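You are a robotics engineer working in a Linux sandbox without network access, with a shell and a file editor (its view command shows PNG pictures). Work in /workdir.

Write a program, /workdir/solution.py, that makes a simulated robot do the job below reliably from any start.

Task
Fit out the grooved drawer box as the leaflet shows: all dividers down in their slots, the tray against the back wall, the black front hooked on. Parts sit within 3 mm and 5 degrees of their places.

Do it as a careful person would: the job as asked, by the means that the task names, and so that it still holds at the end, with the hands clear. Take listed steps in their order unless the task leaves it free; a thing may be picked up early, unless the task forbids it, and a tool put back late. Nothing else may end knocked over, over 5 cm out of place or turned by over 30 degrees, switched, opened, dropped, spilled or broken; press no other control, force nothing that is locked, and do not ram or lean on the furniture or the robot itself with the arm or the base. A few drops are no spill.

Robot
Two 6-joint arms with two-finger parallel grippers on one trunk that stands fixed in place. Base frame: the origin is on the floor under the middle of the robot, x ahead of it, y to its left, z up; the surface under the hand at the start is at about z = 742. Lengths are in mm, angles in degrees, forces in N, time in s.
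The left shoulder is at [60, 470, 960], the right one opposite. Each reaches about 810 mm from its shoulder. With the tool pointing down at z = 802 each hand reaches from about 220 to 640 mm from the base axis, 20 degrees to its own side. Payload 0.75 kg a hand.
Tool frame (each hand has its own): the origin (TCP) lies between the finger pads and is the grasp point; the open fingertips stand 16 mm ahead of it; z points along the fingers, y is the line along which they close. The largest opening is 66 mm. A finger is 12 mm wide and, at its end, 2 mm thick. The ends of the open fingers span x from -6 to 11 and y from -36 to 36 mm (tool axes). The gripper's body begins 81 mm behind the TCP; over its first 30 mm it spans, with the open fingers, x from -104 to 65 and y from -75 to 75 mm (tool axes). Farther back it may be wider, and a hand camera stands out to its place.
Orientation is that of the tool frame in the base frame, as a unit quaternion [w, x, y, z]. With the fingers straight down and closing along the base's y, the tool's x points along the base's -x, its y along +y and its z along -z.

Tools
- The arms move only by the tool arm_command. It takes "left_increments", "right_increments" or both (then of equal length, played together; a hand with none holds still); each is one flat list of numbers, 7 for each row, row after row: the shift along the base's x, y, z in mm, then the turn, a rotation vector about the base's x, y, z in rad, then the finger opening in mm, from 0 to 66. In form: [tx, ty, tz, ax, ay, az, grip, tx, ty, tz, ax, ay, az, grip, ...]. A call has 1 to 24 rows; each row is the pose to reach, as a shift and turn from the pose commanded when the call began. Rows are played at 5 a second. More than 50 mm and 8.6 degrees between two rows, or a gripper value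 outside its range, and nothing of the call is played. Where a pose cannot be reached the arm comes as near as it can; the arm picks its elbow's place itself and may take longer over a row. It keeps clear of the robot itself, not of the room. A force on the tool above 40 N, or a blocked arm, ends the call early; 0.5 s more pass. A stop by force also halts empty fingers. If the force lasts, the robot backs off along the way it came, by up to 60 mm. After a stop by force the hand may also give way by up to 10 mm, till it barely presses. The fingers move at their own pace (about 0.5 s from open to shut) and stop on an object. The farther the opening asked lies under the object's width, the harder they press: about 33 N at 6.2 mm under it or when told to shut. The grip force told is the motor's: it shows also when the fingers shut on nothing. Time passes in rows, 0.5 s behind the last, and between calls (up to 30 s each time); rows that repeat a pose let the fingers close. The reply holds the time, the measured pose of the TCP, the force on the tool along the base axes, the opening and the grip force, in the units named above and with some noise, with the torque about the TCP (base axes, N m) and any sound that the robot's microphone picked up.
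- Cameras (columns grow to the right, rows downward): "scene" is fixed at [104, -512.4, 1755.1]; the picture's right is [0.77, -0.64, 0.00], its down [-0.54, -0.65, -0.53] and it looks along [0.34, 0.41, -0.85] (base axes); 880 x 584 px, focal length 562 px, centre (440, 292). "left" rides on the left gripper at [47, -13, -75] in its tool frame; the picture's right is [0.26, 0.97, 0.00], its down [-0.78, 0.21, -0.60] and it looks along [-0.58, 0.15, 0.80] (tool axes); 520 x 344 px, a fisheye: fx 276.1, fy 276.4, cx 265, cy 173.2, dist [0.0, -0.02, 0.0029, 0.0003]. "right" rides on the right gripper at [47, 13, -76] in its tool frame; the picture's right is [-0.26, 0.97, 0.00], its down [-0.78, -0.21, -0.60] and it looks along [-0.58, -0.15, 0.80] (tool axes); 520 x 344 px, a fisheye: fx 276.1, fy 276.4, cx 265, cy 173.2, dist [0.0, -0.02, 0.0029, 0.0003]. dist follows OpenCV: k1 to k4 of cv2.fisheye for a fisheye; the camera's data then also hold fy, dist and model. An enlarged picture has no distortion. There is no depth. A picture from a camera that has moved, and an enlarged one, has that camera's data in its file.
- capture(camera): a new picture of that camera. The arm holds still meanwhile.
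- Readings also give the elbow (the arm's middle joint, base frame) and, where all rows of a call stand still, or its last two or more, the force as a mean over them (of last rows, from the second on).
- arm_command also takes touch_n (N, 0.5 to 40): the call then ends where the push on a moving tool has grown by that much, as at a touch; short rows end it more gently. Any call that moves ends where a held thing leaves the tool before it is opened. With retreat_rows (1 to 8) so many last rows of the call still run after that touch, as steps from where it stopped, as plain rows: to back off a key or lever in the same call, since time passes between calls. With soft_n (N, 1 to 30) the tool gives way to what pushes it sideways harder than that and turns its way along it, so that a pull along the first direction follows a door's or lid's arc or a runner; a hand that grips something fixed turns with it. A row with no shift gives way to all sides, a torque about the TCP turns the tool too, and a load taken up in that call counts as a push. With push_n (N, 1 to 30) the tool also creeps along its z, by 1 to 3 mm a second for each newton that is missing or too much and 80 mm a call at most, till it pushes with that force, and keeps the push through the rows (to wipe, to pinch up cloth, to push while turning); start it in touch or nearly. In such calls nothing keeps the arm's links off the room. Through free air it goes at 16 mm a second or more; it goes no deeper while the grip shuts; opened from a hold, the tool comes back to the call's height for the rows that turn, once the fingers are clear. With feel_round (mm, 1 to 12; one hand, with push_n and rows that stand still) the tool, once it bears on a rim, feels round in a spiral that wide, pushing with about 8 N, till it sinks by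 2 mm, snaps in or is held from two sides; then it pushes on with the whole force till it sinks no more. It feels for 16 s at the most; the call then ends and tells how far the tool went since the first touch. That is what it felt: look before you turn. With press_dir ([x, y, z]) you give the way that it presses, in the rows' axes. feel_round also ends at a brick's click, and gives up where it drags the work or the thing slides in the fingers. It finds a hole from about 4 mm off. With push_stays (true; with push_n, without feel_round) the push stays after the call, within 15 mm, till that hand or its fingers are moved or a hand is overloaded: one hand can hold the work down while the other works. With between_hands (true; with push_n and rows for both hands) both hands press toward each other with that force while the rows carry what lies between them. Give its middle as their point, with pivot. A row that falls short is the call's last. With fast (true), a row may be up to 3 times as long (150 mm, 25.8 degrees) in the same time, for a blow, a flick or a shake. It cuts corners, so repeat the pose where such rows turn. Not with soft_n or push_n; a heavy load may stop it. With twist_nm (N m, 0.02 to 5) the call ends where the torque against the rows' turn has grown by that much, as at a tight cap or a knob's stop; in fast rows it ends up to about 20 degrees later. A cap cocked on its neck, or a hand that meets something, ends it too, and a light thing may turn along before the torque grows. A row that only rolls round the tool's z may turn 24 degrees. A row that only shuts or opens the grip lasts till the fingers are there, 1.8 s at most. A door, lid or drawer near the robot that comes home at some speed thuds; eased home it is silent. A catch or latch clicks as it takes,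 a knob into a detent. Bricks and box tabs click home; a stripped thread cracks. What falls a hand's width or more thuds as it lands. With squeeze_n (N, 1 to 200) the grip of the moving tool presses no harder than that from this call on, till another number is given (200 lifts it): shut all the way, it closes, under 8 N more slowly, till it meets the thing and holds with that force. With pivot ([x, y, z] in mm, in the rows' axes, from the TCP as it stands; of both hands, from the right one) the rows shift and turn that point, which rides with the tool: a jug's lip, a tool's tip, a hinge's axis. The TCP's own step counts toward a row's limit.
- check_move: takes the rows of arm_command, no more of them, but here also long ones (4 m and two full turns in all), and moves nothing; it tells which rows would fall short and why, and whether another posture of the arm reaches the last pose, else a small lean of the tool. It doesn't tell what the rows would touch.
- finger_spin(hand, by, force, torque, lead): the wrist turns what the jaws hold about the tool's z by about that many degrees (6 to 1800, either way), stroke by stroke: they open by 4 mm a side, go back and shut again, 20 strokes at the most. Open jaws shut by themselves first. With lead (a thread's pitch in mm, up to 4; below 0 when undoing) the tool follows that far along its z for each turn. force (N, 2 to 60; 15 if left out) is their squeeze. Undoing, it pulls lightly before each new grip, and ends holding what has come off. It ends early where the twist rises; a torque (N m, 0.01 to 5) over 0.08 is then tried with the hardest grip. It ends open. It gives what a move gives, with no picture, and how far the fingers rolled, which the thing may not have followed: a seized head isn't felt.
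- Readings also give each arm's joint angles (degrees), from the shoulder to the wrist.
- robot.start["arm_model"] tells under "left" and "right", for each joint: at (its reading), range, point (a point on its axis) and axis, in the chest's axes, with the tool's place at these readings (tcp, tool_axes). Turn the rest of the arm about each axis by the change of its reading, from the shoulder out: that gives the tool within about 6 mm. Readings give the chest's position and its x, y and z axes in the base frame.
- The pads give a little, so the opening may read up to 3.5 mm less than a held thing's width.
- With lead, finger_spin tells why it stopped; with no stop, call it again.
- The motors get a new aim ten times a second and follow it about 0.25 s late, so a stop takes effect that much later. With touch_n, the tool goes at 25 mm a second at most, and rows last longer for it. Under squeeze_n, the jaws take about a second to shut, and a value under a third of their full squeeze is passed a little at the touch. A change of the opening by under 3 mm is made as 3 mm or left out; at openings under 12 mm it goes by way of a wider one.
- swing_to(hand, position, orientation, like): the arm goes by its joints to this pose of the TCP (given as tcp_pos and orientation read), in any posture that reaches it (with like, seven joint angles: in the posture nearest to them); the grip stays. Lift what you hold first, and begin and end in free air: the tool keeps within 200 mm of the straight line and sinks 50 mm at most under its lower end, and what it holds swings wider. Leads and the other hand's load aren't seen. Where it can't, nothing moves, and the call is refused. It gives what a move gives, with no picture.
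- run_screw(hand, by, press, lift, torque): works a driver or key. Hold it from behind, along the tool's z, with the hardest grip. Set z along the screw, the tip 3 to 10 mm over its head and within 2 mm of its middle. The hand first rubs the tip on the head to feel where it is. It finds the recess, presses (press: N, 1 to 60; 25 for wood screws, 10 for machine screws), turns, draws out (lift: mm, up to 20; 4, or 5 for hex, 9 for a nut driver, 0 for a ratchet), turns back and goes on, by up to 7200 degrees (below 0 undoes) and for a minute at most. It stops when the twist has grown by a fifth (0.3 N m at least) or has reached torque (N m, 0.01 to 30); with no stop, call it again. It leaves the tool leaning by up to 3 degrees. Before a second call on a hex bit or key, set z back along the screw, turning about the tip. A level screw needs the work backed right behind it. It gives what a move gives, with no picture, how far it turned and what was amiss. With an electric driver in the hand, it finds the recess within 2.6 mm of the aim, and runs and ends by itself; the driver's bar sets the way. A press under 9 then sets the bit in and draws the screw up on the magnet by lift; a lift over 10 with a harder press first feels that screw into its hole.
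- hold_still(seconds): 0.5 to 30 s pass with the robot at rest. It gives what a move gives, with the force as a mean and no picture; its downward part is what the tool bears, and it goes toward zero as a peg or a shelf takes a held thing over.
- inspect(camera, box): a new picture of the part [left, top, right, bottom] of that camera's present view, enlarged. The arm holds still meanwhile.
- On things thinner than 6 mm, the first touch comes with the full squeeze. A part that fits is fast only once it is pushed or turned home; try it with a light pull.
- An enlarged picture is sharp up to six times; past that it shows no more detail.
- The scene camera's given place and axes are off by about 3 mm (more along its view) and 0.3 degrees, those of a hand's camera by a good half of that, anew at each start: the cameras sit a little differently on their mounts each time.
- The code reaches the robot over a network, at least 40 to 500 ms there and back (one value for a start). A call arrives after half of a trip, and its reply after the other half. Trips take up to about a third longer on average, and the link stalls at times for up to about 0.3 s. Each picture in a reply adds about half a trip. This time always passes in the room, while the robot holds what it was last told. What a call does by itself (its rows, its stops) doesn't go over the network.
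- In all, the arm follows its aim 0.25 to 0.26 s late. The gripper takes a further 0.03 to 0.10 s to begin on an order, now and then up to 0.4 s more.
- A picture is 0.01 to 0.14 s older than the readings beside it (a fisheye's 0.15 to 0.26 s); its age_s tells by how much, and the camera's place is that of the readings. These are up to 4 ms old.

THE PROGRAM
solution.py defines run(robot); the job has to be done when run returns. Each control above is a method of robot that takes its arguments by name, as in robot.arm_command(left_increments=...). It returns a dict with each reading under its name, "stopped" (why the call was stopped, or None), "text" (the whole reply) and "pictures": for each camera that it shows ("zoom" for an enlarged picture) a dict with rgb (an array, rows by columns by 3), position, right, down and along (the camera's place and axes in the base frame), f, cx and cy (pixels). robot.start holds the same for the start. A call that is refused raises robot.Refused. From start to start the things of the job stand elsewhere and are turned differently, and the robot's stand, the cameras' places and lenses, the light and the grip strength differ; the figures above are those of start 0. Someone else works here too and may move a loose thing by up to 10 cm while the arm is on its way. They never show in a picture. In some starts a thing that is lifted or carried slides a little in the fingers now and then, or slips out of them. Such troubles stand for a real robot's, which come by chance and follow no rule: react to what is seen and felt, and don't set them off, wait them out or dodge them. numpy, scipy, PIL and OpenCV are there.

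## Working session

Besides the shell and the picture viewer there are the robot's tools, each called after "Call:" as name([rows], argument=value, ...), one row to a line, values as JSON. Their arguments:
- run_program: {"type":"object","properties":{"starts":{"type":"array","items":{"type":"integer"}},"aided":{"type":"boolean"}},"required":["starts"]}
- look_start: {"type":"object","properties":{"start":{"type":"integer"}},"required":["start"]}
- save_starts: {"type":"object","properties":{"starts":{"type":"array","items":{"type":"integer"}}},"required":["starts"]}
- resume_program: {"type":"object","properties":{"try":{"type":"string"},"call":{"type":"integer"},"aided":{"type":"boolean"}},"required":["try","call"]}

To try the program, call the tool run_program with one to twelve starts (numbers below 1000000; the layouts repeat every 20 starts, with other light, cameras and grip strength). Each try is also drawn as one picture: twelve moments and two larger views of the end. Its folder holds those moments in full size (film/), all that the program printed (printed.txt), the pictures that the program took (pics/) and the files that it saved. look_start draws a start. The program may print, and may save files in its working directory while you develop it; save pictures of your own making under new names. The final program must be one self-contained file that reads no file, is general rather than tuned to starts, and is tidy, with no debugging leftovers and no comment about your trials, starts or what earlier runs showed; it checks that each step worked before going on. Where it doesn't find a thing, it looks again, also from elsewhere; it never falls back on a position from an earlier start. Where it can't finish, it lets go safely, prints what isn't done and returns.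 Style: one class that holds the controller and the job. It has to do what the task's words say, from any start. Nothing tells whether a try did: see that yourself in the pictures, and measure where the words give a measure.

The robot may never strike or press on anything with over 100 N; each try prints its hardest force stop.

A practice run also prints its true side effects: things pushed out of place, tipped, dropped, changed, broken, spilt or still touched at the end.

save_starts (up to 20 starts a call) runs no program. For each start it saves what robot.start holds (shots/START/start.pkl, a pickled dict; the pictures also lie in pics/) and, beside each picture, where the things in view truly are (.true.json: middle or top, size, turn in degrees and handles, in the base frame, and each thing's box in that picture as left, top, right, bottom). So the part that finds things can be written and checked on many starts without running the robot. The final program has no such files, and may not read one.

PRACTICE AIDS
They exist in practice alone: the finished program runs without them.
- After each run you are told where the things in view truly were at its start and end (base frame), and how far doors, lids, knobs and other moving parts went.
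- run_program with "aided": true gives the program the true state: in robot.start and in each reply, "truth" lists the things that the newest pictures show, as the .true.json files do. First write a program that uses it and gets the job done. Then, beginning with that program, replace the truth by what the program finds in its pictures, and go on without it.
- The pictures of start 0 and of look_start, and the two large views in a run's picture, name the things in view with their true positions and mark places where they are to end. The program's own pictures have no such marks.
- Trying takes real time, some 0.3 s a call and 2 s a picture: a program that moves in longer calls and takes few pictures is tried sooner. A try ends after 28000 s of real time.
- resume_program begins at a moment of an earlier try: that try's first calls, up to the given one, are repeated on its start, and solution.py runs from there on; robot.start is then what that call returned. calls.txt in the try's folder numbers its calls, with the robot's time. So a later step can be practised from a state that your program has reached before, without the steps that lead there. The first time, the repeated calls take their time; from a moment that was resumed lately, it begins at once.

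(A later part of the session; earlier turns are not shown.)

View /workdir/work/v.png

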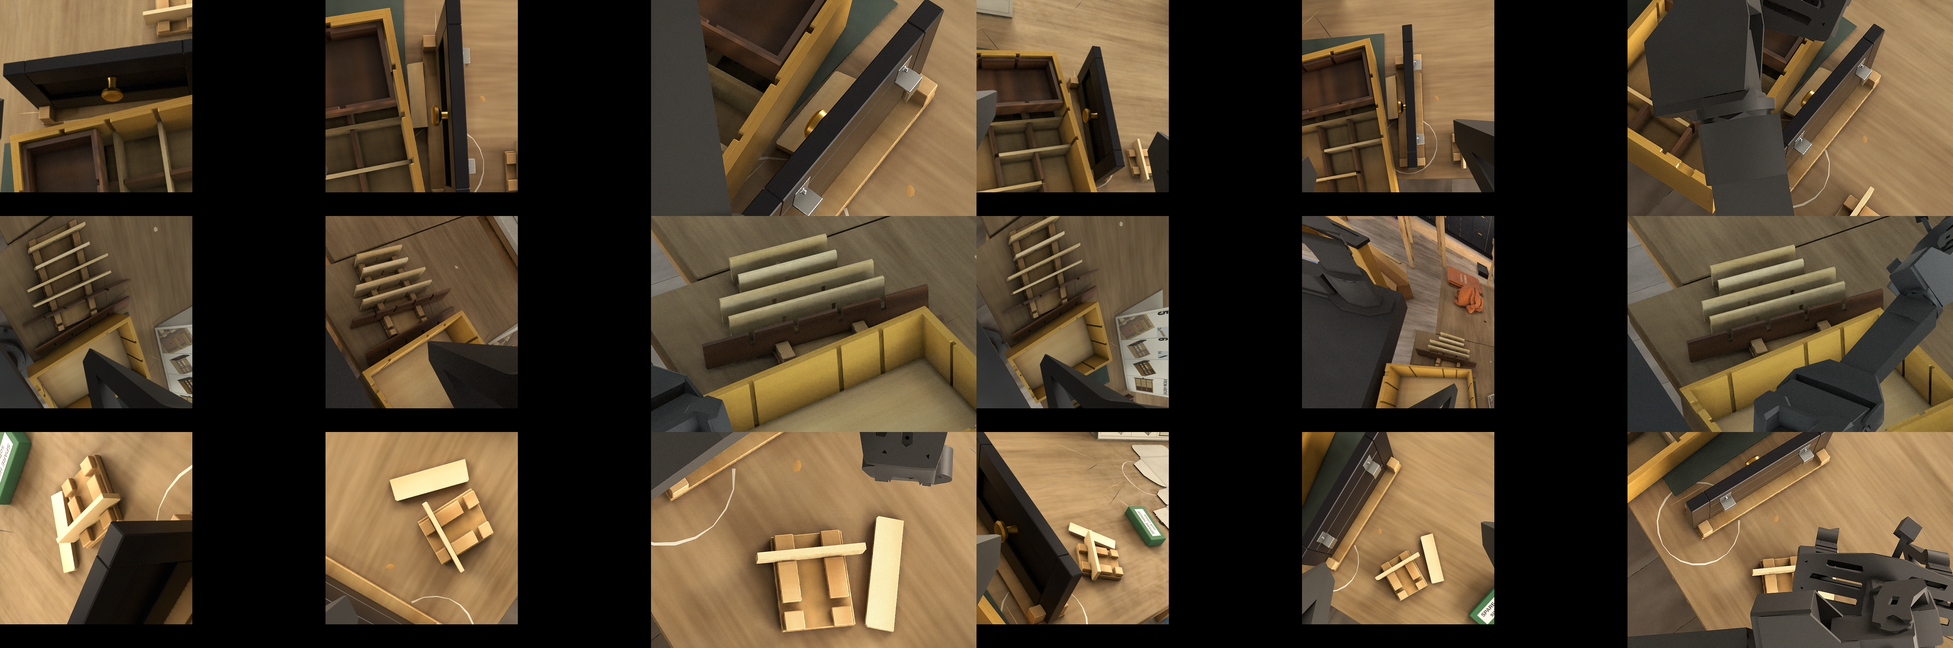

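```bash
cd /workdir/work; ls; ls src; wc -l src/*; ls ../runs | tail -20
```

```text
X16.pkl
X3.pkl
__pycache__
a1.py
a2.py
a3.py
a4.py
a5.py
a6.py
a7.py
bands.npy
c1.py
c2.py
cal16.pkl
cal3.pkl
cam.py
cases.py
chk.py
chk2.py
crop.py
dev.py
dig.sh
drops.py
e1.py
e2.py
e3.py
e4.py
e5.py
e6.py
e7.py
e8.py
e9.py
ed.py
exp.py
ff.py
fits
fits.py
g1.py
g2.py
g3.py
g4.py
g5.py
g6.py
hist.py
j1.py
j2.py
j3.py
kin.py
lay.py
m0.png
m1.png
m2.png
m3.png
m4.png
main.py
main_024.py
main_030.py
mont.py
moved.py
n1.py
o1
o2
off
p1.py
p2.py
p3.py
p4.py
plot.py
pv.py
q1.py
q2.py
q3.py
reach.py
s1.py
s2.py
sagfit.py
seg.sh
shots
sol_dev.py
sol_drop.py
sol_drop2.py
sol_drop3.py
sol_res.py
sol_survey.py
src
src_018
src_022
src_023
src_026
src_030
t1.py
t2.py
t3.py
t4.py
t5.py
t6.py
t7.py
t8.py
tape.py
tr.py
unused.py
v.png
v16.png
v3.png
vis.py
1_geometry.py
2_things.py
3_pictures.py
4_state.py
5_motion.py
6_look.py
7a_plan.py
7b_job.py
8_end.py
   179 src/1_geometry.py
   274 src/2_things.py
   255 src/3_pictures.py
   177 src/4_state.py
   187 src/5_motion.py
   407 src/6_look.py
   267 src/7a_plan.py
   349 src/7b_job.py
    55 src/8_end.py
  2150 total
030_start204
030_start205
030_start206
030_start207
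030_start208
030_start209
030_start210
030_start211
031_start183
032_start180
033_start199
034_start199
035_start203
035_start211
035_start212
035_start213
035_start214
035_start215
035_start216
035_start217
```

```bash
cd /workdir/work; cat src/1_geometry.py src/2_things.py
```

```text
"""Fits out the grooved drawer box: dividers, tray, tray dividers and the hook-on front.

The parts are found by fitting their edges in enlarged pictures. One Kalman filter holds the
places of all things, the errors of the cameras and the errors of the arms' readings.
Lengths are in mm, angles in rad, poses are 4 x 4 matrices.
"""
from contextlib import suppress
from itertools import pairwise, product
from types import SimpleNamespace as Record

import cv2
import numpy as np
from scipy.linalg import block_diag
from scipy.sparse import coo_matrix
from scipy.sparse.csgraph import dijkstra
from scipy.spatial.transform import Rotation

DEG = np.pi / 180


# ---------------------------------------------------------------- poses and solids

def shift(x=0.0, y=0.0, z=0.0):
    M = np.eye(4)
    M[:3, 3] = x, y, z
    return M


def turn(axis, angle):
    """Turn about the axis 0, 1 or 2; an array of angles gives an array of poses."""
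    M = np.tile(np.eye(4), np.shape(angle) + (1, 1))
    a, b = (axis + 1) % 3, (axis + 2) % 3
    M[..., a, a] = M[..., b, b] = np.cos(angle)
    M[..., b, a] = np.sin(angle)
    M[..., a, b] = -np.sin(angle)
    return M


def pose(rotation, position):
    M = shift(*position)
    M[:3, :3] = rotation
    return M


def inverse(M):
    return pose(M[:3, :3].T, -M[:3, :3].T @ M[:3, 3])


def carry(M, points):
    return points @ np.swapaxes(M[..., :3, :3], -1, -2) + M[..., None, :3, 3]


def motion(twist, about=(0.0, 0.0, 0.0)):
    """The move that shifts a point by twist[:3] and turns about it by twist[3:]."""
    R = Rotation.from_rotvec(twist[3:]).as_matrix()
    return pose(R, about - R @ about + twist[:3])


def difference(A, B):
    """Shift and rotation vector that take pose B to pose A."""
    return np.r_[A[:3, 3] - B[:3, 3], Rotation.from_matrix(A[:3, :3] @ B[:3, :3].T).as_rotvec()]


def between(A, B, share):
    return motion(difference(B, A) * share, A[:3, 3]) @ A


def adjoint(M):
    A = np.zeros((6, 6))
    A[:3, :3] = A[3:, 3:] = M[:3, :3]
    A[:3, 3:] = np.cross(M[:3, 3], M[:3, :3].T).T
    return A


def spread(x, y, z, about_x, about_y, about_z):
    """Covariance of a pose, from deviations in mm and degrees."""
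    return np.diag(np.square([x, y, z, about_x * DEG, about_y * DEG, about_z * DEG]))


def unit(v):
    return v / (np.linalg.norm(v, axis=-1, keepdims=True) + 1e-12)


def cuboids(rows):
    return np.array(rows, float).reshape(-1, 3, 2)


def corners(solids):
    return np.array([c for solid in solids for c in product(*solid)])


def ring(x_range, y_range, z=0.0):
    """Points all round a level rectangle."""
    xs, ys = (np.linspace(*span, int(np.ptp(span) / 14) + 2) for span in (x_range, y_range))
    points = np.array(list(product(xs, ys, [z])))
    return points[np.isin(points[:, 0], x_range) | np.isin(points[:, 1], y_range)]


def blocks(solids, M, grow=0.0):
    """Cuboids at a pose, each as the 3 x 5 array [rotation into it | offset | half size]."""
    out = np.zeros((len(solids), 3, 5))
    out[:, :, :4] = inverse(M)[:3]
    out[:, :, 3] -= solids.mean(2)
    out[:, :, 4] = np.diff(solids)[..., 0] / 2 + grow
    return out


def within(points, solid):
    flat = points @ solid[:, :, :3].reshape(-1, 3).T
    return flat.reshape(points.shape[:-1] + (len(solid), 3)) + solid[:, :, 3]


def gap(points, solid):
    """Distance from each point to the nearest block, negative inside."""
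    d = np.abs(within(points, solid)) - solid[:, :, 4]
    return (np.linalg.norm(np.maximum(d, 0), axis=-1) + np.minimum(d.max(-1), 0)).min(-1)


def hidden(eye, points, solid):
    p = within(points, solid)
    way = within(eye, solid) - p + 1e-9
    a, b = (-solid[:, :, 4] - p) / way, (solid[:, :, 4] - p) / way
    enter, leave = np.minimum(a, b).max(-1), np.maximum(a, b).min(-1)
    return ((leave > enter) & (leave > 0) & (enter < 1)).any(-1)


def relief(solid):
    """The height of the blocks over the table, in cells of 2 mm."""
    heights = np.full((800, 500), TABLE, np.float32)
    tops = [(corners([np.c_[-block[:, 4], block[:, 4]]]) - block[:, 3]) @ block[:, :3] for block in solid]
    for points in sorted(tops, key=lambda points: points[:, 2].max()):
        hull = cv2.convexHull(np.int32(np.stack(cells_of(points)[::-1], -1)))
        cv2.fillConvexPoly(heights, hull, max(TABLE, float(points[:, 2].max())))
    return heights


def cells_of(points):
    x, y = np.moveaxis(np.rint(points[..., :2] / 2).astype(int), -1, 0)
    return np.clip(y + 400, 0, 799), np.clip(x, 0, 499)


def shape(solids, cuts=(), colour=None, creases=(1,), shortest=5.0, bevel=0.4, bulk=(), tip=None, **more):
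    """A body of cuboids less cuts, with sample points along its edges.

    creases tells which edges count, by the quarters of space that are filled around them, and
    bevel how blunt they are; bulk takes up room but has no straight edges; tip is one of the two
    points that go in first, if these are not the lower corners.
    """
    solids, cuts = cuboids(solids), cuboids(cuts)
    ticks = [np.unique(np.concatenate([solids, cuts])[:, a]) for a in range(3)]
    cells = np.stack(np.meshgrid(*[(t[1:] + t[:-1]) / 2 for t in ticks], indexing="ij"), -1)
    inside = [((cells[..., None, :] > s[:, :, 0]) & (cells[..., None, :] < s[:, :, 1]))
              .all(-1).any(-1) for s in (solids, cuts)]
    filled = np.pad(inside[0] & ~inside[1], 1).astype(int)
    samples = [np.zeros((0, 8))]
    for a, b, c in (0, 1, 2), (1, 0, 2), (2, 0, 1):
        f = filled.transpose(a, b, c)
        crease = np.isin(f[:, 1:, 1:] + f[:, :-1, 1:] + f[:, 1:, :-1] + f[:, :-1, :-1], creases)
        for j, k in zip(*np.nonzero(crease.any(0))):
            for low, high in ticks[a][np.nonzero(np.diff(crease[:, j, k]))[0]].reshape(-1, 2):
                if high - low < shortest:
                    continue
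                count = max(1, round((high - low - 4) / 8))
                pitch = (high - low - 4) / count
                rows = np.zeros((count, 8))
                rows[:, a] = low + 2 + (np.arange(count) + 0.5) * pitch
                rows[:, b], rows[:, c], rows[:, 3 + a] = ticks[b][j], ticks[c][k], pitch / 2
                rows[:, 6:] = 1 / np.sqrt(count), bevel
                samples.append(rows)
    tips = np.multiply(tip or (solids[:, 0].max(), 0, 0), [[-1, 1, 1], [1, 1, 1]])
    return Record(solids=np.concatenate([solids, cuboids(bulk)]), edges=np.concatenate(samples),
                  colour=colour, height=solids[:, 2].max(), tips=tips, **more)


def carry_edges(M, edges):
    """Edge samples are rows of point, half the stretch of edge it stands for, weight and bevel."""
    return np.c_[carry(M, edges[:, :3]), edges[:, 3:6] @ M[:3, :3].T, edges[:, 6:]]


# ---------------------------------------------------------------- the things of the job

TABLE, MAT = 740.0, 742.0
TABLE_TOP = cuboids([0, 1500, -1500, 1500, 700, TABLE])
SEARCH_GRID = np.array(list(product(range(260, 741, 20), range(-680, 681, 20), [TABLE + 25])))
LANE = 110 / 3
HALF_TURN = turn(2, np.pi)
UP = np.array([0, 0, 1.0])
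STRADDLE, LET_GO = 27, 14

# Mean and deviation of log brightness, log red/green and log green/blue, against the table's.
COLOURS = {"yellow": ([0.35, 0.06, 0.35], [0.35, 0.07, 0.12]),
           "brown": ([-0.2, 0.08, -0.08], [0.35, 0.06, 0.07]),
           "cream": ([0.8, -0.07, -0.03], [0.3, 0.08, 0.11]),
           "black": ([-0.85, -0.15, -0.32], [0.6, 0.07, 0.09])}


def slot(middle, width=7.0):
    return middle - width / 2, middle + width / 2


def holds(spots, depth, easy, thickness=6.0, side=0.0, way=UP, slants=(0,)):
    """Where the fingertips may take a part: along it, below its top and off its middle plane.

    easy is the distance from the middle at which its weight begins to twist it in the fingers,
    way is the side from which they come, and slants are the degrees that it may tip in its holder.
    """
    return Record(spots=spots, depth=depth, easy=easy, thickness=thickness, side=side, way=way,
                  slants=np.array(slants), opening=min(thickness + STRADDLE, 66))


BOX = shape([[-172, 172, -122, 122, 0, 8], [-172, -160, -122, 122, 0, 85],
             [160, 172, -122, 122, 0, 85], [-172, 172, -122, -110, 0, 85],
             [-172, 172, 110, 122, 0, 85]],
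            [[-165, 165, *slot(y), 8, 85] for y in (-LANE, LANE)]
            + [[*slot(x), 0, 115, 8, 85] for x in (-96, 32, 96)]
            + [[*slot(x), -115, 0, 8, 85] for x in (-32, 32, 96)]
            + [[-172, -160, *slot(y, 22), 81, 85] for y in (-75, 75)],
            "yellow", creases=(1, 3), shortest=7.5, sided=True, holds=holds([], 20, 0, 12))
LONG = shape([[-164, 164, -3, 3, 0, 42]], [[*slot(x), -3, 3, 21, 42] for x in (-96, -32, 32, 96)],
             "brown", shortest=7.5, sided=False, entry=77, snug=68,
             holds=holds([-76, -64, -52, -12, 0, 12, 52, 64, 76], 19, 70))
CROSS = shape([[-114, 114, -3, 3, 0, 42]], [[*slot(x), -3, 3, 0, 21] for x in (-LANE, LANE)],
              "cream", sided=False, entry=77, snug=68,
              holds=holds(range(-84, 85, 7), 19, 80))
SHORT = shape([[-73.5, 73.5, -3, 3, 0, 42]], [[*slot(-3.7), -3, 3, 0, 21]],
              "cream", sided=True, entry=77, snug=17,
              holds=holds(range(-49, 50, 7), 19, 70))
TRAY = shape([[-108.5, 108.5, -55, 55, 0, 4], [-108.5, 108.5, -55, -47, 0, 30],
              [-108.5, 108.5, 47, 55, 0, 30], [-108.5, -101.5, -55, 55, 0, 30],
              [101.5, 108.5, -55, 55, 0, 30]], [[*slot(x), -51, 51, 4, 30] for x in (-35, 35)],
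             "brown", creases=(1, 3), shortest=7.5, sided=False, entry=35, snug=-np.inf,
             holds=holds([-16, -8, 0, 8, 16], 20, 30, 8, -51))
SMALL = shape([[-50.5, 50.5, -3, 3, 0, 26]], [], "cream", sided=False, entry=26, snug=18,
              holds=holds(range(-21, 22, 7), 14, 40, slants=(0, -9, 9, -18, 18)))
FRONT = shape([[-135, 135, -8.3, 8.3, 0, 115]]
              + [[*slot(x, 20.4), *rest] for x in (-75, 75)
                 for rest in ([8.3, 10.3, 82, 101.5], [8.3, 25.5, 79, 82], [22.5, 25.5, 64, 82])],
              [], "black", bevel=0.8, bulk=[-14, 14, -29, -8, 43, 71], tip=(75, 22.5, 64),
              sided=True, entry=19, snug=2.6, holds=holds([-16, -8, 0, 8, 16], 22, 14, 18))
KNOB = 29, 14, 30.0  # how far it stands out, how deep it is taken and how wide it is in the fingers
RACK = shape([[-68, -46, -125, 125, 0, 22], [46, 68, -125, 125, 0, 22]], creases=(), sided=False)
STAND = shape([[-34, -20, -42, 42, 0, 15], [20, 34, -42, 42, 0, 15]], creases=(), sided=False)
REST = shape([[-130, 130, -30, 30, 0, 8], [-130, -108, -30, 30, 0, 28],
              [108, 130, -30, 30, 0, 28]], creases=(), sided=False)

HOLDERS = {"divider rack": RACK, "front holder": REST, "small holder": STAND}

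# In the leaflet's order: shape, holder, place in the holder, what it goes into, its seat there.
ACROSS = turn(2, np.pi / 2)
PARTS = {name: Record(shape=form, holder=holder, stored=stored, host=host, seat=seat)
         for name, form, holder, stored, host, seat in [
    ("long divider 1", LONG, "divider rack", shift(0, -105, 8), "box", shift(0, -LANE, 8)),
    ("long divider 2", LONG, "divider rack", shift(0, -63, 8), "box", shift(0, LANE, 8)),
    ("cross divider 1", CROSS, "divider rack", shift(0, -21, 8), "box", shift(96, 0, 8) @ ACROSS),
    ("cross divider 2", CROSS, "divider rack", shift(0, 21, 8), "box", shift(32, 0, 8) @ ACROSS),
    ("short divider 1", SHORT, "divider rack", shift(0, 63, 8), "box",
     shift(-32, -40.4, 8) @ ACROSS.T),
    ("short divider 2", SHORT, "divider rack", shift(0, 105, 8), "box",
     shift(-96, 40.4, 8) @ ACROSS),
    ("tray", TRAY, None, None, "box", shift(105, 0, 50) @ ACROSS.T),
    ("tray divider 1", SMALL, "small holder", shift(0, 22, 8), "tray", shift(-35, 0, 4) @ ACROSS),
    ("tray divider 2", SMALL, "small holder", shift(0, -22, 8), "tray", shift(35, 0, 4) @ ACROSS),
    ("front", FRONT, "front holder", shift(0, 0, 8), "box", shift(-181.6, 0, 2) @ ACROSS.T)]}


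# ---------------------------------------------------------------- the arms

HANDS = "left", "right"
SHOULDER = {"left": np.array([60.0, 470, 960]), "right": np.array([60.0, -470, 960])}
ELBOW, FOREARM, WRIST = np.array([59.55, 0, 300]), 300.0, 199.8
FINGERTIP = shift(z=16)
DOWN = turn(1, np.pi)
REACH = 596.0
LOWEST = np.array([-165, -95, 5, -120, 12, -168]) * DEG
HIGHEST = np.array([165, 68, 170, 120, 123, 168]) * DEG
# How far each joint hangs off its command, and how far friction lets it trail to either side.
SAG = np.array([0, 1.1, 0.45, 0, 0, 0]) * DEG
FRICTION = np.array([0.17, 0.75, 0.38, 0.25, 0.25, 0.25]) * DEG
LEAST_STEP = np.array([0.06, 0.08, 0.07, 0.12, 0.1, 0.12]) * DEG

MOUNTING = cuboids([[-250, 180, -600, 600, 790, 835], [-20, 160, 370, 570, 835, 990],
                    [-20, 160, -570, -370, 835, 990], [-260, -160, -50, 50, 835, 1700]])
UPPER_ARM = cuboids([[-25, 25, -45, 45, -20, 70], [-18, 18, -18, 18, 70, 250],
                     [-25, 90, -50, 50, 240, 330]])
LOWER_ARM = cuboids([[-25, 25, -50, 50, -25, 70], [-18, 18, -18, 18, 70, 150],
                     [-28, 28, -42, 42, 150, 322]])
GRIPPER = cuboids([[-34, 34, -36, 36, -210, -133], [-44, 16, -25, 25, -135, -99],
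                   [-118, -40, -24, 24, -138, -92], [-24, 24, -76, 76, -103, -72]])
LENS = cuboids([20, 62, -26, 26, -94, -68])
BODY_POINTS = np.concatenate([corners(GRIPPER), corners(LENS)]
                             + [ring(x, y, z[1]) for x, y, z in (*GRIPPER[2:], *LENS)])


def links(hand, q):
    """The poses behind each of the six joints."""
    steps = (shift(*SHOULDER[hand]) @ turn(2, q[0]), turn(1, q[1]), shift(*ELBOW) @ turn(1, q[2]),
             shift(z=FOREARM) @ turn(2, q[3]), turn(1, q[4]), turn(2, q[5]))
    out = [steps[0]]
    for step in steps[1:]:
        out.append(out[-1] @ step)
    return out


def forward(hand, q):
    return links(hand, q)[-1] @ shift(z=WRIST)


def wrist_of(M):
    return M[..., :3, 3] - WRIST * M[..., :3, 2]


def joints(hand, M):
    """Joint angles for tool poses; out of reach, the arm is stretched toward them."""
    w = wrist_of(M) - SHOULDER[hand]
    upper = np.linalg.norm(ELBOW)
    d = np.clip(np.linalg.norm(w, axis=-1), 20, upper + FOREARM - 1)
    kink = np.arctan2(ELBOW[0], ELBOW[2])
    waist = np.arctan2(w[..., 1], w[..., 0])
    lean = (np.arctan2(np.hypot(w[..., 0], w[..., 1]), w[..., 2]) - kink
            - np.arccos((upper ** 2 + d ** 2 - FOREARM ** 2) / (2 * upper * d)))
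    bend = kink + np.arccos((d ** 2 - upper ** 2 - FOREARM ** 2) / (2 * upper * FOREARM))
    W = turn(1, -lean - bend) @ turn(2, -waist) @ M
    return np.stack([waist, lean, bend, np.arctan2(W[..., 1, 2], W[..., 0, 2]),
                     np.arccos(np.clip(W[..., 2, 2], -1, 1)),
                     np.arctan2(W[..., 2, 1], -W[..., 2, 0])], -1)


def row_share(A, B):
    """The step between two tool poses, in the longest steps that a row may take."""
    step = difference(B, A)
    return max(np.linalg.norm(step[:3]) / 47, np.linalg.norm(step[3:]) / 0.142)


def stretch_cost(distance):
    """Grows as the wrist comes near the end of its reach."""
    return np.where(distance < REACH, (np.maximum(distance - 555, 0) / 25) ** 2, np.inf)


def crowding(room):
    """Grows as a gap gets narrow."""
    return np.where(room > 2.5, (np.maximum(8 - room, 0) / 5) ** 2, np.inf)


def finger_size(back):
    """Half width, inner face and outer face of a finger, so far behind its tip."""
    return min(6 + 0.33 * back, 29), 0.09 * back, min(2 + 0.38 * back, 28)


def finger_solids(opening):
    rows = []
    for near, far in (0, 14), (14, 28), (28, 46), (46, 88):
        half, _, outer = finger_size(far)
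        rows += [[-half, half, *sorted(side * (opening / 2 + np.array([0.09 * near, outer]))),
                  16 - far, 16 - near] for side in (1, -1)]
    return cuboids(rows)


def hand_points(opening):
    points = []
    for back in 0, 6, 12, 18, 25, 32, 40, 52, 66:
        half, inner, outer = finger_size(back)
        points += [[x, side * (opening / 2 + y), 16 - back]
                   for x, y, side in product((-half, half), (inner, outer), (1, -1))]
    return np.concatenate([points, BODY_POINTS])


def released(opening):
    """The opening at which the fingers are clear of what they held, in the open."""
    return np.clip(opening + LET_GO, 33, 66)


def other_hand(hand):
    return HANDS[hand == "left"]


def raised(hand, tool, lift, reach):
    """The tool pose lifted, and drawn toward the shoulder till the wrist is within that reach."""
    w = wrist_of(tool) + [0, 0, lift] - SHOULDER[hand]
    out = np.hypot(w[0], w[1])
    share = min(1.0, np.sqrt(max(reach ** 2 - w[2] ** 2, 250 ** 2)) / out) if lift else 1.0
    return shift(*w[:2] * (share - 1), lift) @ tool


def workable(hand, tools):
    """Cost of tool poses for an arm; infinite beyond its reach or its joints' range."""
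    q = joints(hand, tools)
    cost = stretch_cost(np.linalg.norm(wrist_of(tools) - SHOULDER[hand], axis=-1))
    return np.where(((q > LOWEST) & (q < HIGHEST)).all(-1), cost, np.inf)


def grips(spots, side, height, tilts):
    """Tool poses that pinch an upright wall from above, leaning along it; with spot and lean."""
    rows = np.array(list(product(spots, np.multiply(tilts, DEG), (0, np.pi))))
    tools = turn(1, rows[:, 1]) @ DOWN @ turn(2, rows[:, 2]) @ inverse(FINGERTIP)
    tools[:, :3, 3] += rows[:, :1] * [1, 0, 0] + [0, side, height]
    return tools, rows[:, 0], rows[:, 1]


def pinches(form, slants=(0,)):
    """Every way to pinch a part: by its faces from any edge, by its edges or knob from a face.

    Each is a hold with its tool poses and their costs; slants roll the hand out of true.
    """
    hold, middle, end = form.holds, form.height / 2, form.solids[:, 0].max()
    kinds = [(facing, hold.spots, middle, hold.depth, hold.thickness)
             for facing in (np.eye(4), HALF_TURN if hold.side else turn(0, np.pi))]
    if not hold.side:
        kinds += [(turn(1, a * DEG), [0], end, 25, hold.thickness) for a in (90, -90)]
    if form is FRONT:
        kinds += [(turn(0, 90 * DEG), [0], *KNOB)]
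    elif not hold.side:
        kinds += [(turn(0, a * DEG), hold.spots, 3, depth, form.height)
                  for a, depth in product((90, -90), (5, 12))]
    found = []
    for (facing, spots, top, depth, thickness), slant in product(kinds, slants):
        if not slant or thickness == hold.thickness:
            tools, _, lean = grips(spots, 0, -depth / 2, range(-40, 41, 20))
            place = shift(z=middle) @ facing @ shift(0, hold.side, top - depth / 2)
            slanted = place @ turn(0, slant * DEG)
            pinch = holds(spots, depth, hold.easy, thickness, way=slanted[:3, 2])
            pinch.grips, pinch.true = slanted @ tools, place @ tools
            reach = np.abs((pinch.true @ FINGERTIP)[:, 0, 3])
            pinch.costs = (reach / hold.easy) ** 2 + (lean / (35 * DEG)) ** 2 + (slant / 25) ** 2 + 4 / depth
            found.append(pinch)
    return found


def end_regions(form):
    """The corners of the spaces round a part's ends that are looked at closely; one if it is short."""
    (_, end), across, (_, top) = np.c_[corners(form.solids).min(0), corners(form.solids).max(0)]
    spans = [(-end - 20, 80 - end), (end - 80, end + 20)] if end > 80 else [(-end - 20, end + 20)]
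    return [corners([[span, across + [-15, 15], (-20, top)]]) for span in spans]


def seat_in_box(name):
    plan = PARTS[name]
    return plan.seat if plan.host == "box" else PARTS[plan.host].seat @ plan.seat


def fitted_before(name):
    """The box and the parts that go in before this one, as blocks in the box's frame."""
    earlier = list(PARTS)[:list(PARTS).index(name)]
    return np.concatenate([blocks(BOX.solids, np.eye(4))]
                          + [blocks(PARTS[part].shape.solids, seat_in_box(part)) for part in earlier])


def seat_room(name, tools):
    """For grips on a part, the room that the fingers have in its seat; none unless they come from above."""
    points = hand_points(PARTS[name].shape.holds.thickness + LET_GO)
    room = gap(carry(seat_in_box(name) @ tools, points), fitted_before(name)).min(1)
    return np.where((tools[:, 2, 2] < -0.45) & (np.abs(tools[:, 1, 1]) > 0.95), room, -99)
```

```bash
cd /workdir/work; cat src/3_pictures.py src/4_state.py
```

```text
# ---------------------------------------------------------------- pictures

def camera_pose(picture):
    axes = np.array([picture["right"], picture["down"], picture["along"]]).T
    return pose(Rotation.from_matrix(axes).as_matrix(), picture["position"])


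def lens_pixels(lens, local):
    """Pixels in a camera's own, unenlarged picture of points in its frame."""
    side = np.hypot(local[:, 0], local[:, 1]) + 1e-9
    angle = np.arctan2(side, local[:, 2])
    if lens.get("dist") is None:
        radius = np.tan(np.minimum(angle, 1.4))
    else:
        radius = angle * np.polyval([*lens["dist"][::-1], 1], np.minimum(angle, 1.3) ** 2)
    return local[:, :2] * (lens["f"] * radius / side)[:, None] + [lens["cx"], lens["cy"]]


def in_frame(lens, local):
    u = lens_pixels(lens, local)
    return ((u > 2) & (u < np.array(lens["rgb"].shape[1::-1]) - 2)).all(-1)


def make_view(camera, picture, M):
    rgb = picture["rgb"]
    image = cv2.GaussianBlur(np.log(rgb.astype(np.float32) + 25), (0, 0), 0.9)
    angle, strength = gradients(image, 0.8)
    grain = np.median(strength)
    low = max(0.01, 2.2 * grain) * 1e4
    ridge = cv2.Canny((strength * np.cos(angle) * 1e4).astype(np.int16),
                      (strength * np.sin(angle) * 1e4).astype(np.int16),
                      low, 1.8 * low, L2gradient=True) > 0
    distance = [cv2.distanceTransform(
        np.uint8(~ridge | (np.abs(np.sin(angle - k * np.pi / 12)) > 0.26)), cv2.DIST_L2, 3)
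        for k in range(12)]
    return Record(camera=camera, pose=M, rgb=rgb, image=image, distance=np.stack(distance),
                  faint=max(0.012, 2 * grain), f=picture["f"], size=np.array(rgb.shape[1::-1]),
                  centre=np.array([picture["cx"], picture["cy"]]) - 0.5)


def gradients(image, blur):
    gx, gy = (cv2.Sobel(image, cv2.CV_32F, *order) / 8 for order in ((1, 0), (0, 1)))
    xx, yy, xy = (cv2.GaussianBlur(a.sum(-1), (0, 0), blur) for a in (gx * gx, gy * gy, gx * gy))
    return np.arctan2(2 * xy, xx - yy) / 2, np.sqrt(np.hypot(xx - yy, 2 * xy))


def pixels(view, points):
    local = (points - view.pose[:3, 3]) @ view.pose[:3, :3]
    return local[..., :2] / np.maximum(local[..., 2:], 1) * view.f + view.centre


def in_picture(view, u, border=0):
    return ((u >= border) & (u <= view.size - 1 - border)).all(-1)


def edge_slopes(eye, edges, about):
    """How far a twist about a point moves each edge sample across its line of sight."""
    normal = unit(np.cross(edges[:, 3:6], edges[:, :3] - eye))
    return np.c_[normal, np.cross(edges[:, :3] - about, normal)]


def edge_pixels(view, edges):
    """Pixel, half stretch, normal and pixels per mm of each edge sample."""
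    points, stretch = edges[:, :3], edges[:, 3:6]
    u = pixels(view, points)
    along = pixels(view, points + stretch) - u
    normal = unit(along[:, ::-1] * [-1, 1])
    across = pixels(view, points + edge_slopes(view.pose[:3, 3], edges, 0)[:, :3]) - u
    scale = (across * normal).sum(1)
    return u, along, normal * np.sign(scale)[:, None], np.abs(scale) + 1e-6


def edge_offsets(view, edges, slack):
    """For each sample the offset in mm of the best edge near it, its worth, and the tolerance."""
    u, along, normal, scale = edge_pixels(view, edges)
    tolerance = np.maximum(1.0, edges[:, 7] * scale)
    reach = int(2.5 * slack * np.median(tolerance)) + 3
    steps = np.arange(-reach, reach + 1)
    grid = (u[:, None, None] + steps[:, None, None] * normal[:, None, None]
            + np.linspace(-0.85, 0.85, 7)[:, None] * along[:, None, None]).astype(np.float32)
    profile = cv2.remap(view.image, grid.reshape(len(u), -1, 2), None, cv2.INTER_LINEAR,
                        borderMode=cv2.BORDER_REPLICATE).reshape(len(u), -1, 7, 3).mean(2)
    slope = np.linalg.norm(profile[:, 2:] - profile[:, :-2], axis=-1) / 2
    a, b, c = slope[:, :-2], slope[:, 1:-1], slope[:, 2:]
    peak = (b > a) & (b >= c)
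    offset = steps[2:-2] + peak * 0.5 * (a - c) / np.minimum(a - 2 * b + c, -1e-9)
    worth = (peak * b ** 2 / (b ** 2 + view.faint ** 2)
             / (1 + (offset / (slack * tolerance[:, None])) ** 2) ** 2)
    best = np.arange(len(u)), worth.argmax(1)
    return offset[best] / scale, worth[best], tolerance / scale


def rough_fit(sights, about, prior, rng):
    """Random search, coarse to fine, for the twist that lays the samples on the pictures' edges.

    Each sight is a view with the edge samples that it should show.
    """
    root = 1.2 * np.linalg.cholesky(prior + 1e-12 * np.eye(6))
    probes, slopes = [], []
    for view, edges in sights:
        some = edges[rng.permutation(len(edges))[:220 // len(sights)]]
        _, _, normal, scale = edge_pixels(view, some)
        finest = max(1.2, np.median(some[:, 7] * scale))
        slopes.append(edge_slopes(view.pose[:3, 3], some, about) @ root * scale[:, None] / finest)
        probes.append(Record(view=view, arms=np.float32(some[:, :3] - about), finest=finest,
                             way=np.rint(np.arctan2(*normal.T[::-1]) / (np.pi / 12)).astype(int) % 12,
                             share=some[:, 6] * len(edges) / len(some)))
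    slopes, share = np.concatenate(slopes), np.concatenate([probe.share for probe in probes])
    power, axes = np.linalg.eigh(slopes.T @ slopes / len(slopes))
    swing = np.sqrt(np.maximum(power, 1e-9))
    if swing[-1] < 0.7:
        return np.zeros(6)

    def distances(z):
        twist = z @ root.T
        turns, out = Rotation.from_rotvec(twist[:, 3:]).as_matrix(), []
        for probe in probes:
            view, to_camera = probe.view, inverse(probe.view.pose)
            local = (probe.arms @ np.float32(to_camera[:3, :3] @ turns).swapaxes(1, 2)
                     + np.float32(carry(to_camera, about + twist[:, :3]))[:, None])
            u = np.rint(local[..., :2] / np.maximum(local[..., 2:], 1) * view.f + view.centre)
            x, y = np.clip(u, 0, view.size - 1).astype(int).transpose(2, 0, 1)
            out.append(np.where(in_picture(view, u), view.distance[probe.way, y, x], 99) / probe.finest)
        return np.concatenate(out, 1)

    def ranking(tolerance):
        return np.argsort(0.004 * (z * z).sum(1) - 1 / (1 + (d / tolerance) ** 2) @ share / share.sum())

    coarsest = max(1.5, 0.25 * np.cbrt(np.maximum(swing[-3:], 0.8).prod()))
    large = coarsest > 2
    z = rng.normal(size=(3000 if large else 600, 6))
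    z[0] = 0
    d = distances(z)
    for k, tolerance in enumerate(np.geomspace(coarsest, 1, 14 if large else 7)):
        keep = ranking(tolerance)[:max(8, int(60 * 0.82 ** k))]
        z, d = z[keep], d[keep]
        steps = rng.normal(size=(250, 6)) * rng.uniform(0.2, 1, (250, 1))
        fresh = z[rng.integers(len(z), size=250)] + steps * np.minimum(0.5, tolerance / swing) @ axes.T
        z, d = np.concatenate([z, fresh]), np.concatenate([d, distances(fresh)])
    return root @ z[ranking(1)[0]]


def fine_fit(sights, about, prior, twist):
    """Refines a twist; gives it with the information that each view holds and a score."""
    pull = np.linalg.inv(prior + 1e-12 * np.eye(6))
    for slack in 2.0, 1.4, 1.0, 1.0, 1.0:
        information, push, worths = [], -pull @ twist, []
        for view, edges in sights:
            moved = carry_edges(motion(twist, about), edges)
            offset, worth, tolerance = edge_offsets(view, moved, slack)
            slopes = edge_slopes(view.pose[:3, 3], moved, about + twist[:3])
            weighted = slopes.T * worth * edges[:, 6] / (0.7 * tolerance) ** 2
            information.append(weighted @ slopes)
            push += weighted @ offset
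            worths.append(np.c_[worth, edges[:, 6]])
        step = np.linalg.solve(sum(information) + pull, push)
        turned = Rotation.from_rotvec(step[3:]) * Rotation.from_rotvec(twist[3:])
        twist = np.r_[twist[:3] + step[:3], turned.as_rotvec()]
    worth, weight = np.concatenate(worths).T
    return Record(twist=twist, views=[view for view, _ in sights], information=information,
                  surprise=twist @ pull @ twist, count=len(worth), score=np.average(worth, weights=weight))


def likeliest(views, form, poses, rng):
    """Breeds from many poses of a shape the one whose edges lie best on those of the pictures."""
    edges, middle = form.edges[::1 + len(form.edges) // 100], shift(z=form.height / 2)
    length = form.solids[:, 0].max()
    for k, tolerance in enumerate(np.geomspace(5, 1, 10)):
        if k:
            steps = (rng.normal(size=(400, 6)) * rng.random((400, 1)) * tolerance
                     * [3, 1, 1, 3 / form.height, 1 / length, 1 / length])
            poses = np.concatenate([poses, poses[rng.integers(len(poses), size=400)] @ middle
                                    @ np.array([motion(step) for step in steps]) @ inverse(middle)])
        scores = np.zeros(len(poses))
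        for view in views:
            u = pixels(view, carry(poses, edges[:, :3]))
            along = pixels(view, carry(poses, edges[:, :3] + edges[:, 3:6])) - u
            way = np.rint(np.arctan2(along[..., 0], -along[..., 1]) / (np.pi / 12)).astype(int) % 12
            x, y = np.moveaxis(np.clip(np.rint(u), 0, view.size - 1).astype(int), -1, 0)
            scale = view.f / np.linalg.norm(poses[0, :3, 3] - view.pose[:3, 3])
            miss = view.distance[way, y, x] / (tolerance * scale)
            scores += in_picture(view, u) / (1 + miss ** 2) @ edges[:, 6]
        poses = poses[np.argsort(-scores)[:int(100 * 0.75 ** k)]]
    return poses[0]


def plan_view(view, height, low, high, pitch):
    """The picture as seen from straight above, on the level plane at that height."""
    x, y = np.meshgrid(np.arange(low[0], high[0], pitch), np.arange(low[1], high[1], pitch))
    points = np.stack([x, y, np.full_like(x, height)], -1)
    u = pixels(view, points).astype(np.float32)
    blur = 0.4 * pitch * view.f / np.linalg.norm(points.mean((0, 1)) - view.pose[:3, 3])
    rgb = cv2.GaussianBlur(view.rgb.astype(np.float32), (0, 0), blur)
    return points, cv2.remap(rgb, u, None, cv2.INTER_LINEAR, borderMode=cv2.BORDER_REPLICATE)


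def tones(rgb):
    r, g, b = np.moveaxis(np.log(rgb + 8), -1, 0)
    return np.stack([g, r - g, g - b], -1)


def largest(mask):
    """The largest connected patch of a mask, without its fringe."""
    count, labels, stats, _ = cv2.connectedComponentsWithStats(cv2.erode(np.uint8(mask), np.ones((2, 2))))
    return labels == (1 + stats[1:, cv2.CC_STAT_AREA].argmax() if count > 1 else -1)


def sightings(view, pieces, base, low, high, shown):
    """The likeliest level places of a set of (shape, pose), by the edges and colour of its top.

    shown tells for a grid of points which of them the picture shows.
    """
    pitch = 2.5
    outline = np.concatenate([carry(M, corners(form.solids)) for form, M in pieces])
    top, radius = outline[:, 2].max(), int(np.hypot(*outline[:, :2].T).max() / pitch) + 3
    points, rgb = plan_view(view, base + top, np.subtract(low, radius * pitch),
                            np.add(high, radius * pitch), pitch)
    angle, strength = gradients(np.log(rgb + 25), 1.0)
    strength = strength / (strength + 0.04)
    colours = sorted({form.colour for form, _ in pieces})
    tone = tones(rgb) - view.table
    layers = [strength * np.cos(2 * angle), strength * np.sin(2 * angle)]
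    for mean, deviation in (COLOURS[colour] for colour in colours):
        layers.append(np.exp(-0.5 * (((tone - mean) / deviation) ** 2).sum(-1)))
    layers = np.float32(np.dstack(layers) * shown(points)[..., None])
    scores, yaws = [], np.arange(0, 360, 3) * DEG
    for yaw in yaws:
        pattern = np.zeros((len(colours) + 2, 2 * radius + 1, 2 * radius + 1), np.float32)
        count = 0
        for form, M in pieces:
            edges = carry_edges(turn(2, yaw) @ M, form.edges)
            edges = edges[edges[:, 2] > top - 2]
            x, y = np.rint(edges[:, :2].T / pitch + radius).astype(int)
            twice = 2 * np.arctan2(edges[:, 3], -edges[:, 4])
            np.add.at(pattern, (0, y, x), np.cos(twice))
            np.add.at(pattern, (1, y, x), np.sin(twice))
            count += len(edges)
            for solid in form.solids:
                face = carry(turn(2, yaw) @ M, corners([solid]))
                if face[:, 2].max() > top - 0.5:
                    hull = cv2.convexHull(np.int32(np.rint(face[:, :2] / pitch + radius)))
                    cv2.fillConvexPoly(pattern[2 + colours.index(form.colour)], hull, 1)
        pattern[:2] *= 1.5 / count
        pattern[2:] /= pattern[2:].sum()
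        scores.append(cv2.matchTemplate(layers, np.dstack(pattern), cv2.TM_CCORR))
    best, way = np.max(scores, 0), np.argmax(scores, 0)
    found = []
    for _ in range(3):
        row, column = np.unravel_index(best.argmax(), best.shape)
        place = shift(*points[row + radius, column + radius, :2], base)
        found.append((best[row, column], place @ turn(2, yaws[way[row, column]])))
        cv2.circle(best, (int(column), int(row)), 8, -1, -1)
    return found


# ---------------------------------------------------------------- the controller and the job

ARM_SLACK = spread(0.9, 0.9, 0.9, 0.25, 0.25, 0.25)
JOINT_ERRORS = np.diag(np.square([0.8, 0.8, 1.0, 2.5, 2.5, 2.5]) * DEG ** 2)
STANDING = spread(8, 8, 0.4, 0.15, 0.15, 3)
NUDGED = spread(1.5, 1.5, 0.1, 0.03, 0.03, 0.4)
MOVED = spread(45, 45, 0, 0, 0, 12)
PLAY = spread(1.5, 0.6, 0.2, 0.7, 0.1, 0.3)
CARRIED = spread(0.1, 0.05, 0.1, 0.05, 0.1, 0.05)
TOUCHED = spread(0.3, 0.15, 1.0, 0.4, 2.5, 0.2)
SLID = spread(7, 0.5, 7, 1.5, 12, 0.5)
ALONG = spread(8, 0.5, 0.3, 2, 0.3, 0.3)
FALLEN = spread(8, 2, 2, 8, 2, 2)
GRIPPED = spread(2.5, 1.5, 2.5, 2.5, 2.5, 1)
SLOT_LIMITS = (-1.2, -0.7, -0.6), (1.2, 0.7, np.inf)
NOT_FOUND = shift(z=-1000)
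WORTH_A_MOVE = 1.5
BEAR = 6.0  # how far under a face the soft arm is aimed to bear on it
MAT_ROOM = 130.0  # how far the box may come toward the robot with its middle still on the mat
POOR_FIT, SURE_FIT = 0.4, 0.55


class DrawerFitter:
    """Looks, plans and moves. A RuntimeError from any step means that the job cannot go on."""

    def __init__(self, robot):
        self.robot = robot
        self.rng = np.random.default_rng(0)
        self.frames, self.cov = {}, np.zeros((0, 0))
        self.arms, self.lenses = {}, {}
        self.done = []
        self.nearest = None
        self.misses, self.fallen = 0, None
        self.fixtures = blocks(np.concatenate([TABLE_TOP, MOUNTING]), np.eye(4))
        pictures = robot.start["pictures"]
        self.lenses["scene"] = pictures["scene"]
        self.add("scene", None, camera_pose(pictures["scene"]), spread(4, 4, 7, 0.35, 0.35, 0.35))
        for hand in HANDS:
            tool = self.read_tool(robot.start, hand)
            mount = inverse(tool) @ camera_pose(pictures[hand])
            self.arms[hand] = Record(q=joints(hand, tool), command=tool, adrift=True, onward=None,
                                     posture=robot.start[hand + "_joint angles"], grip=66.0,
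                                     opening=66.0, sag=SAG.copy(), friction=FRICTION.copy())
            self.lenses[hand + " camera"] = pictures[hand]
            self.add(hand + " base", None, np.eye(4), spread(2, 2, 2, 0.08, 0.08, 0.1))
            self.add(hand + " joints", hand + " base", np.zeros(6), JOINT_ERRORS)
            self.add(hand, hand + " joints", np.eye(4), ARM_SLACK)
            self.add(hand + " camera", hand, mount, spread(2, 2, 2, 0.25, 0.25, 0.25))
        for name, form in {"box": BOX, "tray": TRAY, **HOLDERS}.items():
            self.add(name, None, NOT_FOUND, STANDING, form)
        for name, plan in PARTS.items():
            if plan.holder:
                self.add(name, plan.holder, plan.stored, PLAY, plan.shape)
            self.frames[name].origin = plan.holder, self.frames[name].local

    # ------------------------------------------------------------ what is known

    def add(self, name, parent, local, doubt, form=None):
        """Enters a frame with its pose in its parent's, or forgets what was known of it."""
        if name not in self.frames:
            self.frames[name] = Record(at=slice(len(self.cov), len(self.cov) + 6), shape=form, side=0.0)
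            self.cov = block_diag(self.cov, doubt)
        frame = self.frames[name]
        frame.parent, frame.local = parent, local
        self.cov[frame.at] = self.cov[:, frame.at] = 0
        self.cov[frame.at, frame.at] = doubt

    def locate(self, name):
        """The pose of a frame, and the twist that each unknown gives it."""
        if name is None:
            return np.eye(4), np.zeros((6, len(self.cov)))
        frame = self.frames[name]
        M, J = self.locate(frame.parent)
        if frame.local.ndim == 2:
            M = M @ frame.local
            J[:, frame.at] = adjoint(M)
            return M, J
        hand = name.split()[0]
        chain = [M @ link for link in links(hand, self.arms[hand].q + frame.local)]
        J[:, frame.at] = np.transpose([adjoint(link)[:, 3 + axis]
                                       for link, axis in zip(chain, (2, 1, 1, 2, 1, 2))])
        return chain[-1] @ shift(z=WRIST), J

    def where(self, name):
        return self.locate(name)[0]

    def correct(self, change):
        for frame in self.frames.values():
            step = change[frame.at]
            frame.local = frame.local @ motion(step) if frame.local.ndim == 2 else frame.local + step

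    def transform(self, name, rows):
        """Replaces a frame's unknowns by these combinations of all unknowns."""
        A = np.eye(len(self.cov))
        A[self.frames[name].at] = rows
        self.cov = A @ self.cov @ A.T

    def attach(self, name, parent, turned=np.eye(4)):
        """From now on the thing goes with another parent; its axes may be turned as well."""
        (M, J), (P, K) = self.locate(name), self.locate(parent)
        M = M @ turned
        self.transform(name, adjoint(inverse(M)) @ (J - K))
        self.frames[name].parent, self.frames[name].local = parent, inverse(P) @ M

    def turn_round(self, name):
        self.attach(name, self.frames[name].parent, HALF_TURN)
        self.frames[name].side *= -1

    def about_grip(self, name, doubt):
        """The doubt of a held thing is given at the fingertips, that of any other at its own foot."""
        frame = self.frames[name]
        if frame.parent not in HANDS:
            return doubt
        A = adjoint(inverse(frame.local) @ FINGERTIP)
        return A @ doubt @ A.T

    def loosen(self, name, doubt):
        at = self.frames[name].at
        self.cov[at, at] += self.about_grip(name, doubt)

    def things(self, without=()):
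        return [name for name, frame in self.frames.items() if frame.shape and name not in without]

    def held(self, hand):
        return next((name for name in self.things() if self.frames[name].parent == hand), None)

    def members(self, name):
        """A holder is seen by the parts that stand in it."""
        if name in HOLDERS:
            return [part for part in self.things() if self.frames[part].parent == name]
        return [name]

    def supports(self, name):
        """What a thing stands in, from the table up, and the thing itself."""
        parent = self.frames[name].parent
        return [name] if parent in (None, *HANDS) else [*self.supports(parent), name]

    def assembly(self, base="box"):
        """A standing thing with all that is in it or on it."""
        return [name for name in self.things() if self.supports(name)[0] == base]

    def outline(self, names):
        return np.concatenate([carry(self.where(part), corners(self.frames[part].shape.solids))
                               for name in names for part in self.members(name)])

    def solids(self, names, grow=0.0):
        return np.concatenate([np.zeros((0, 3, 5))] + [
            blocks(self.frames[name].shape.solids, self.where(name), grow) for name in names])

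    def arm_solids(self, hand, tool=None, grow=0.0, lens=True):
        tool = self.where(hand) if tool is None else tool
        chain = links(hand, joints(hand, tool))
        fingers = finger_solids(self.arms[hand].opening)
        return np.concatenate([blocks(UPPER_ARM, chain[1], grow), blocks(LOWER_ARM, chain[2], grow),
                               blocks(GRIPPER, tool, grow), blocks(LENS[:int(lens)], tool, grow),
                               blocks(fingers, tool, grow / 2)])

    def surroundings(self, without):
        return np.concatenate([self.fixtures, self.solids(self.things(without))])

    def obstacles(self, hand):
        return np.concatenate([self.surroundings([self.held(hand)]),
                               self.arm_solids(other_hand(hand), grow=15)])

    def clearance(self, hand, tools, solid, opening=None):
        """For each tool pose, the least gap from the arm and its load to these blocks."""
        points = hand_points(self.arms[hand].opening if opening is None else opening)
        load = self.held(hand)
        if load:
            frame = self.frames[load]
            points = np.concatenate([points, carry(frame.local, frame.shape.edges[::3, :3])])
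        q = joints(hand, tools)
        forearm = (shift(*SHOULDER[hand]) @ turn(2, q[:, 0]) @ turn(1, q[:, 1]) @ shift(*ELBOW)
                   @ turn(1, q[:, 2]))
        points = np.concatenate([carry(tools, points), carry(forearm, corners(LOWER_ARM))], 1)
        return np.array([gap(row, solid).min() for row in points])
```

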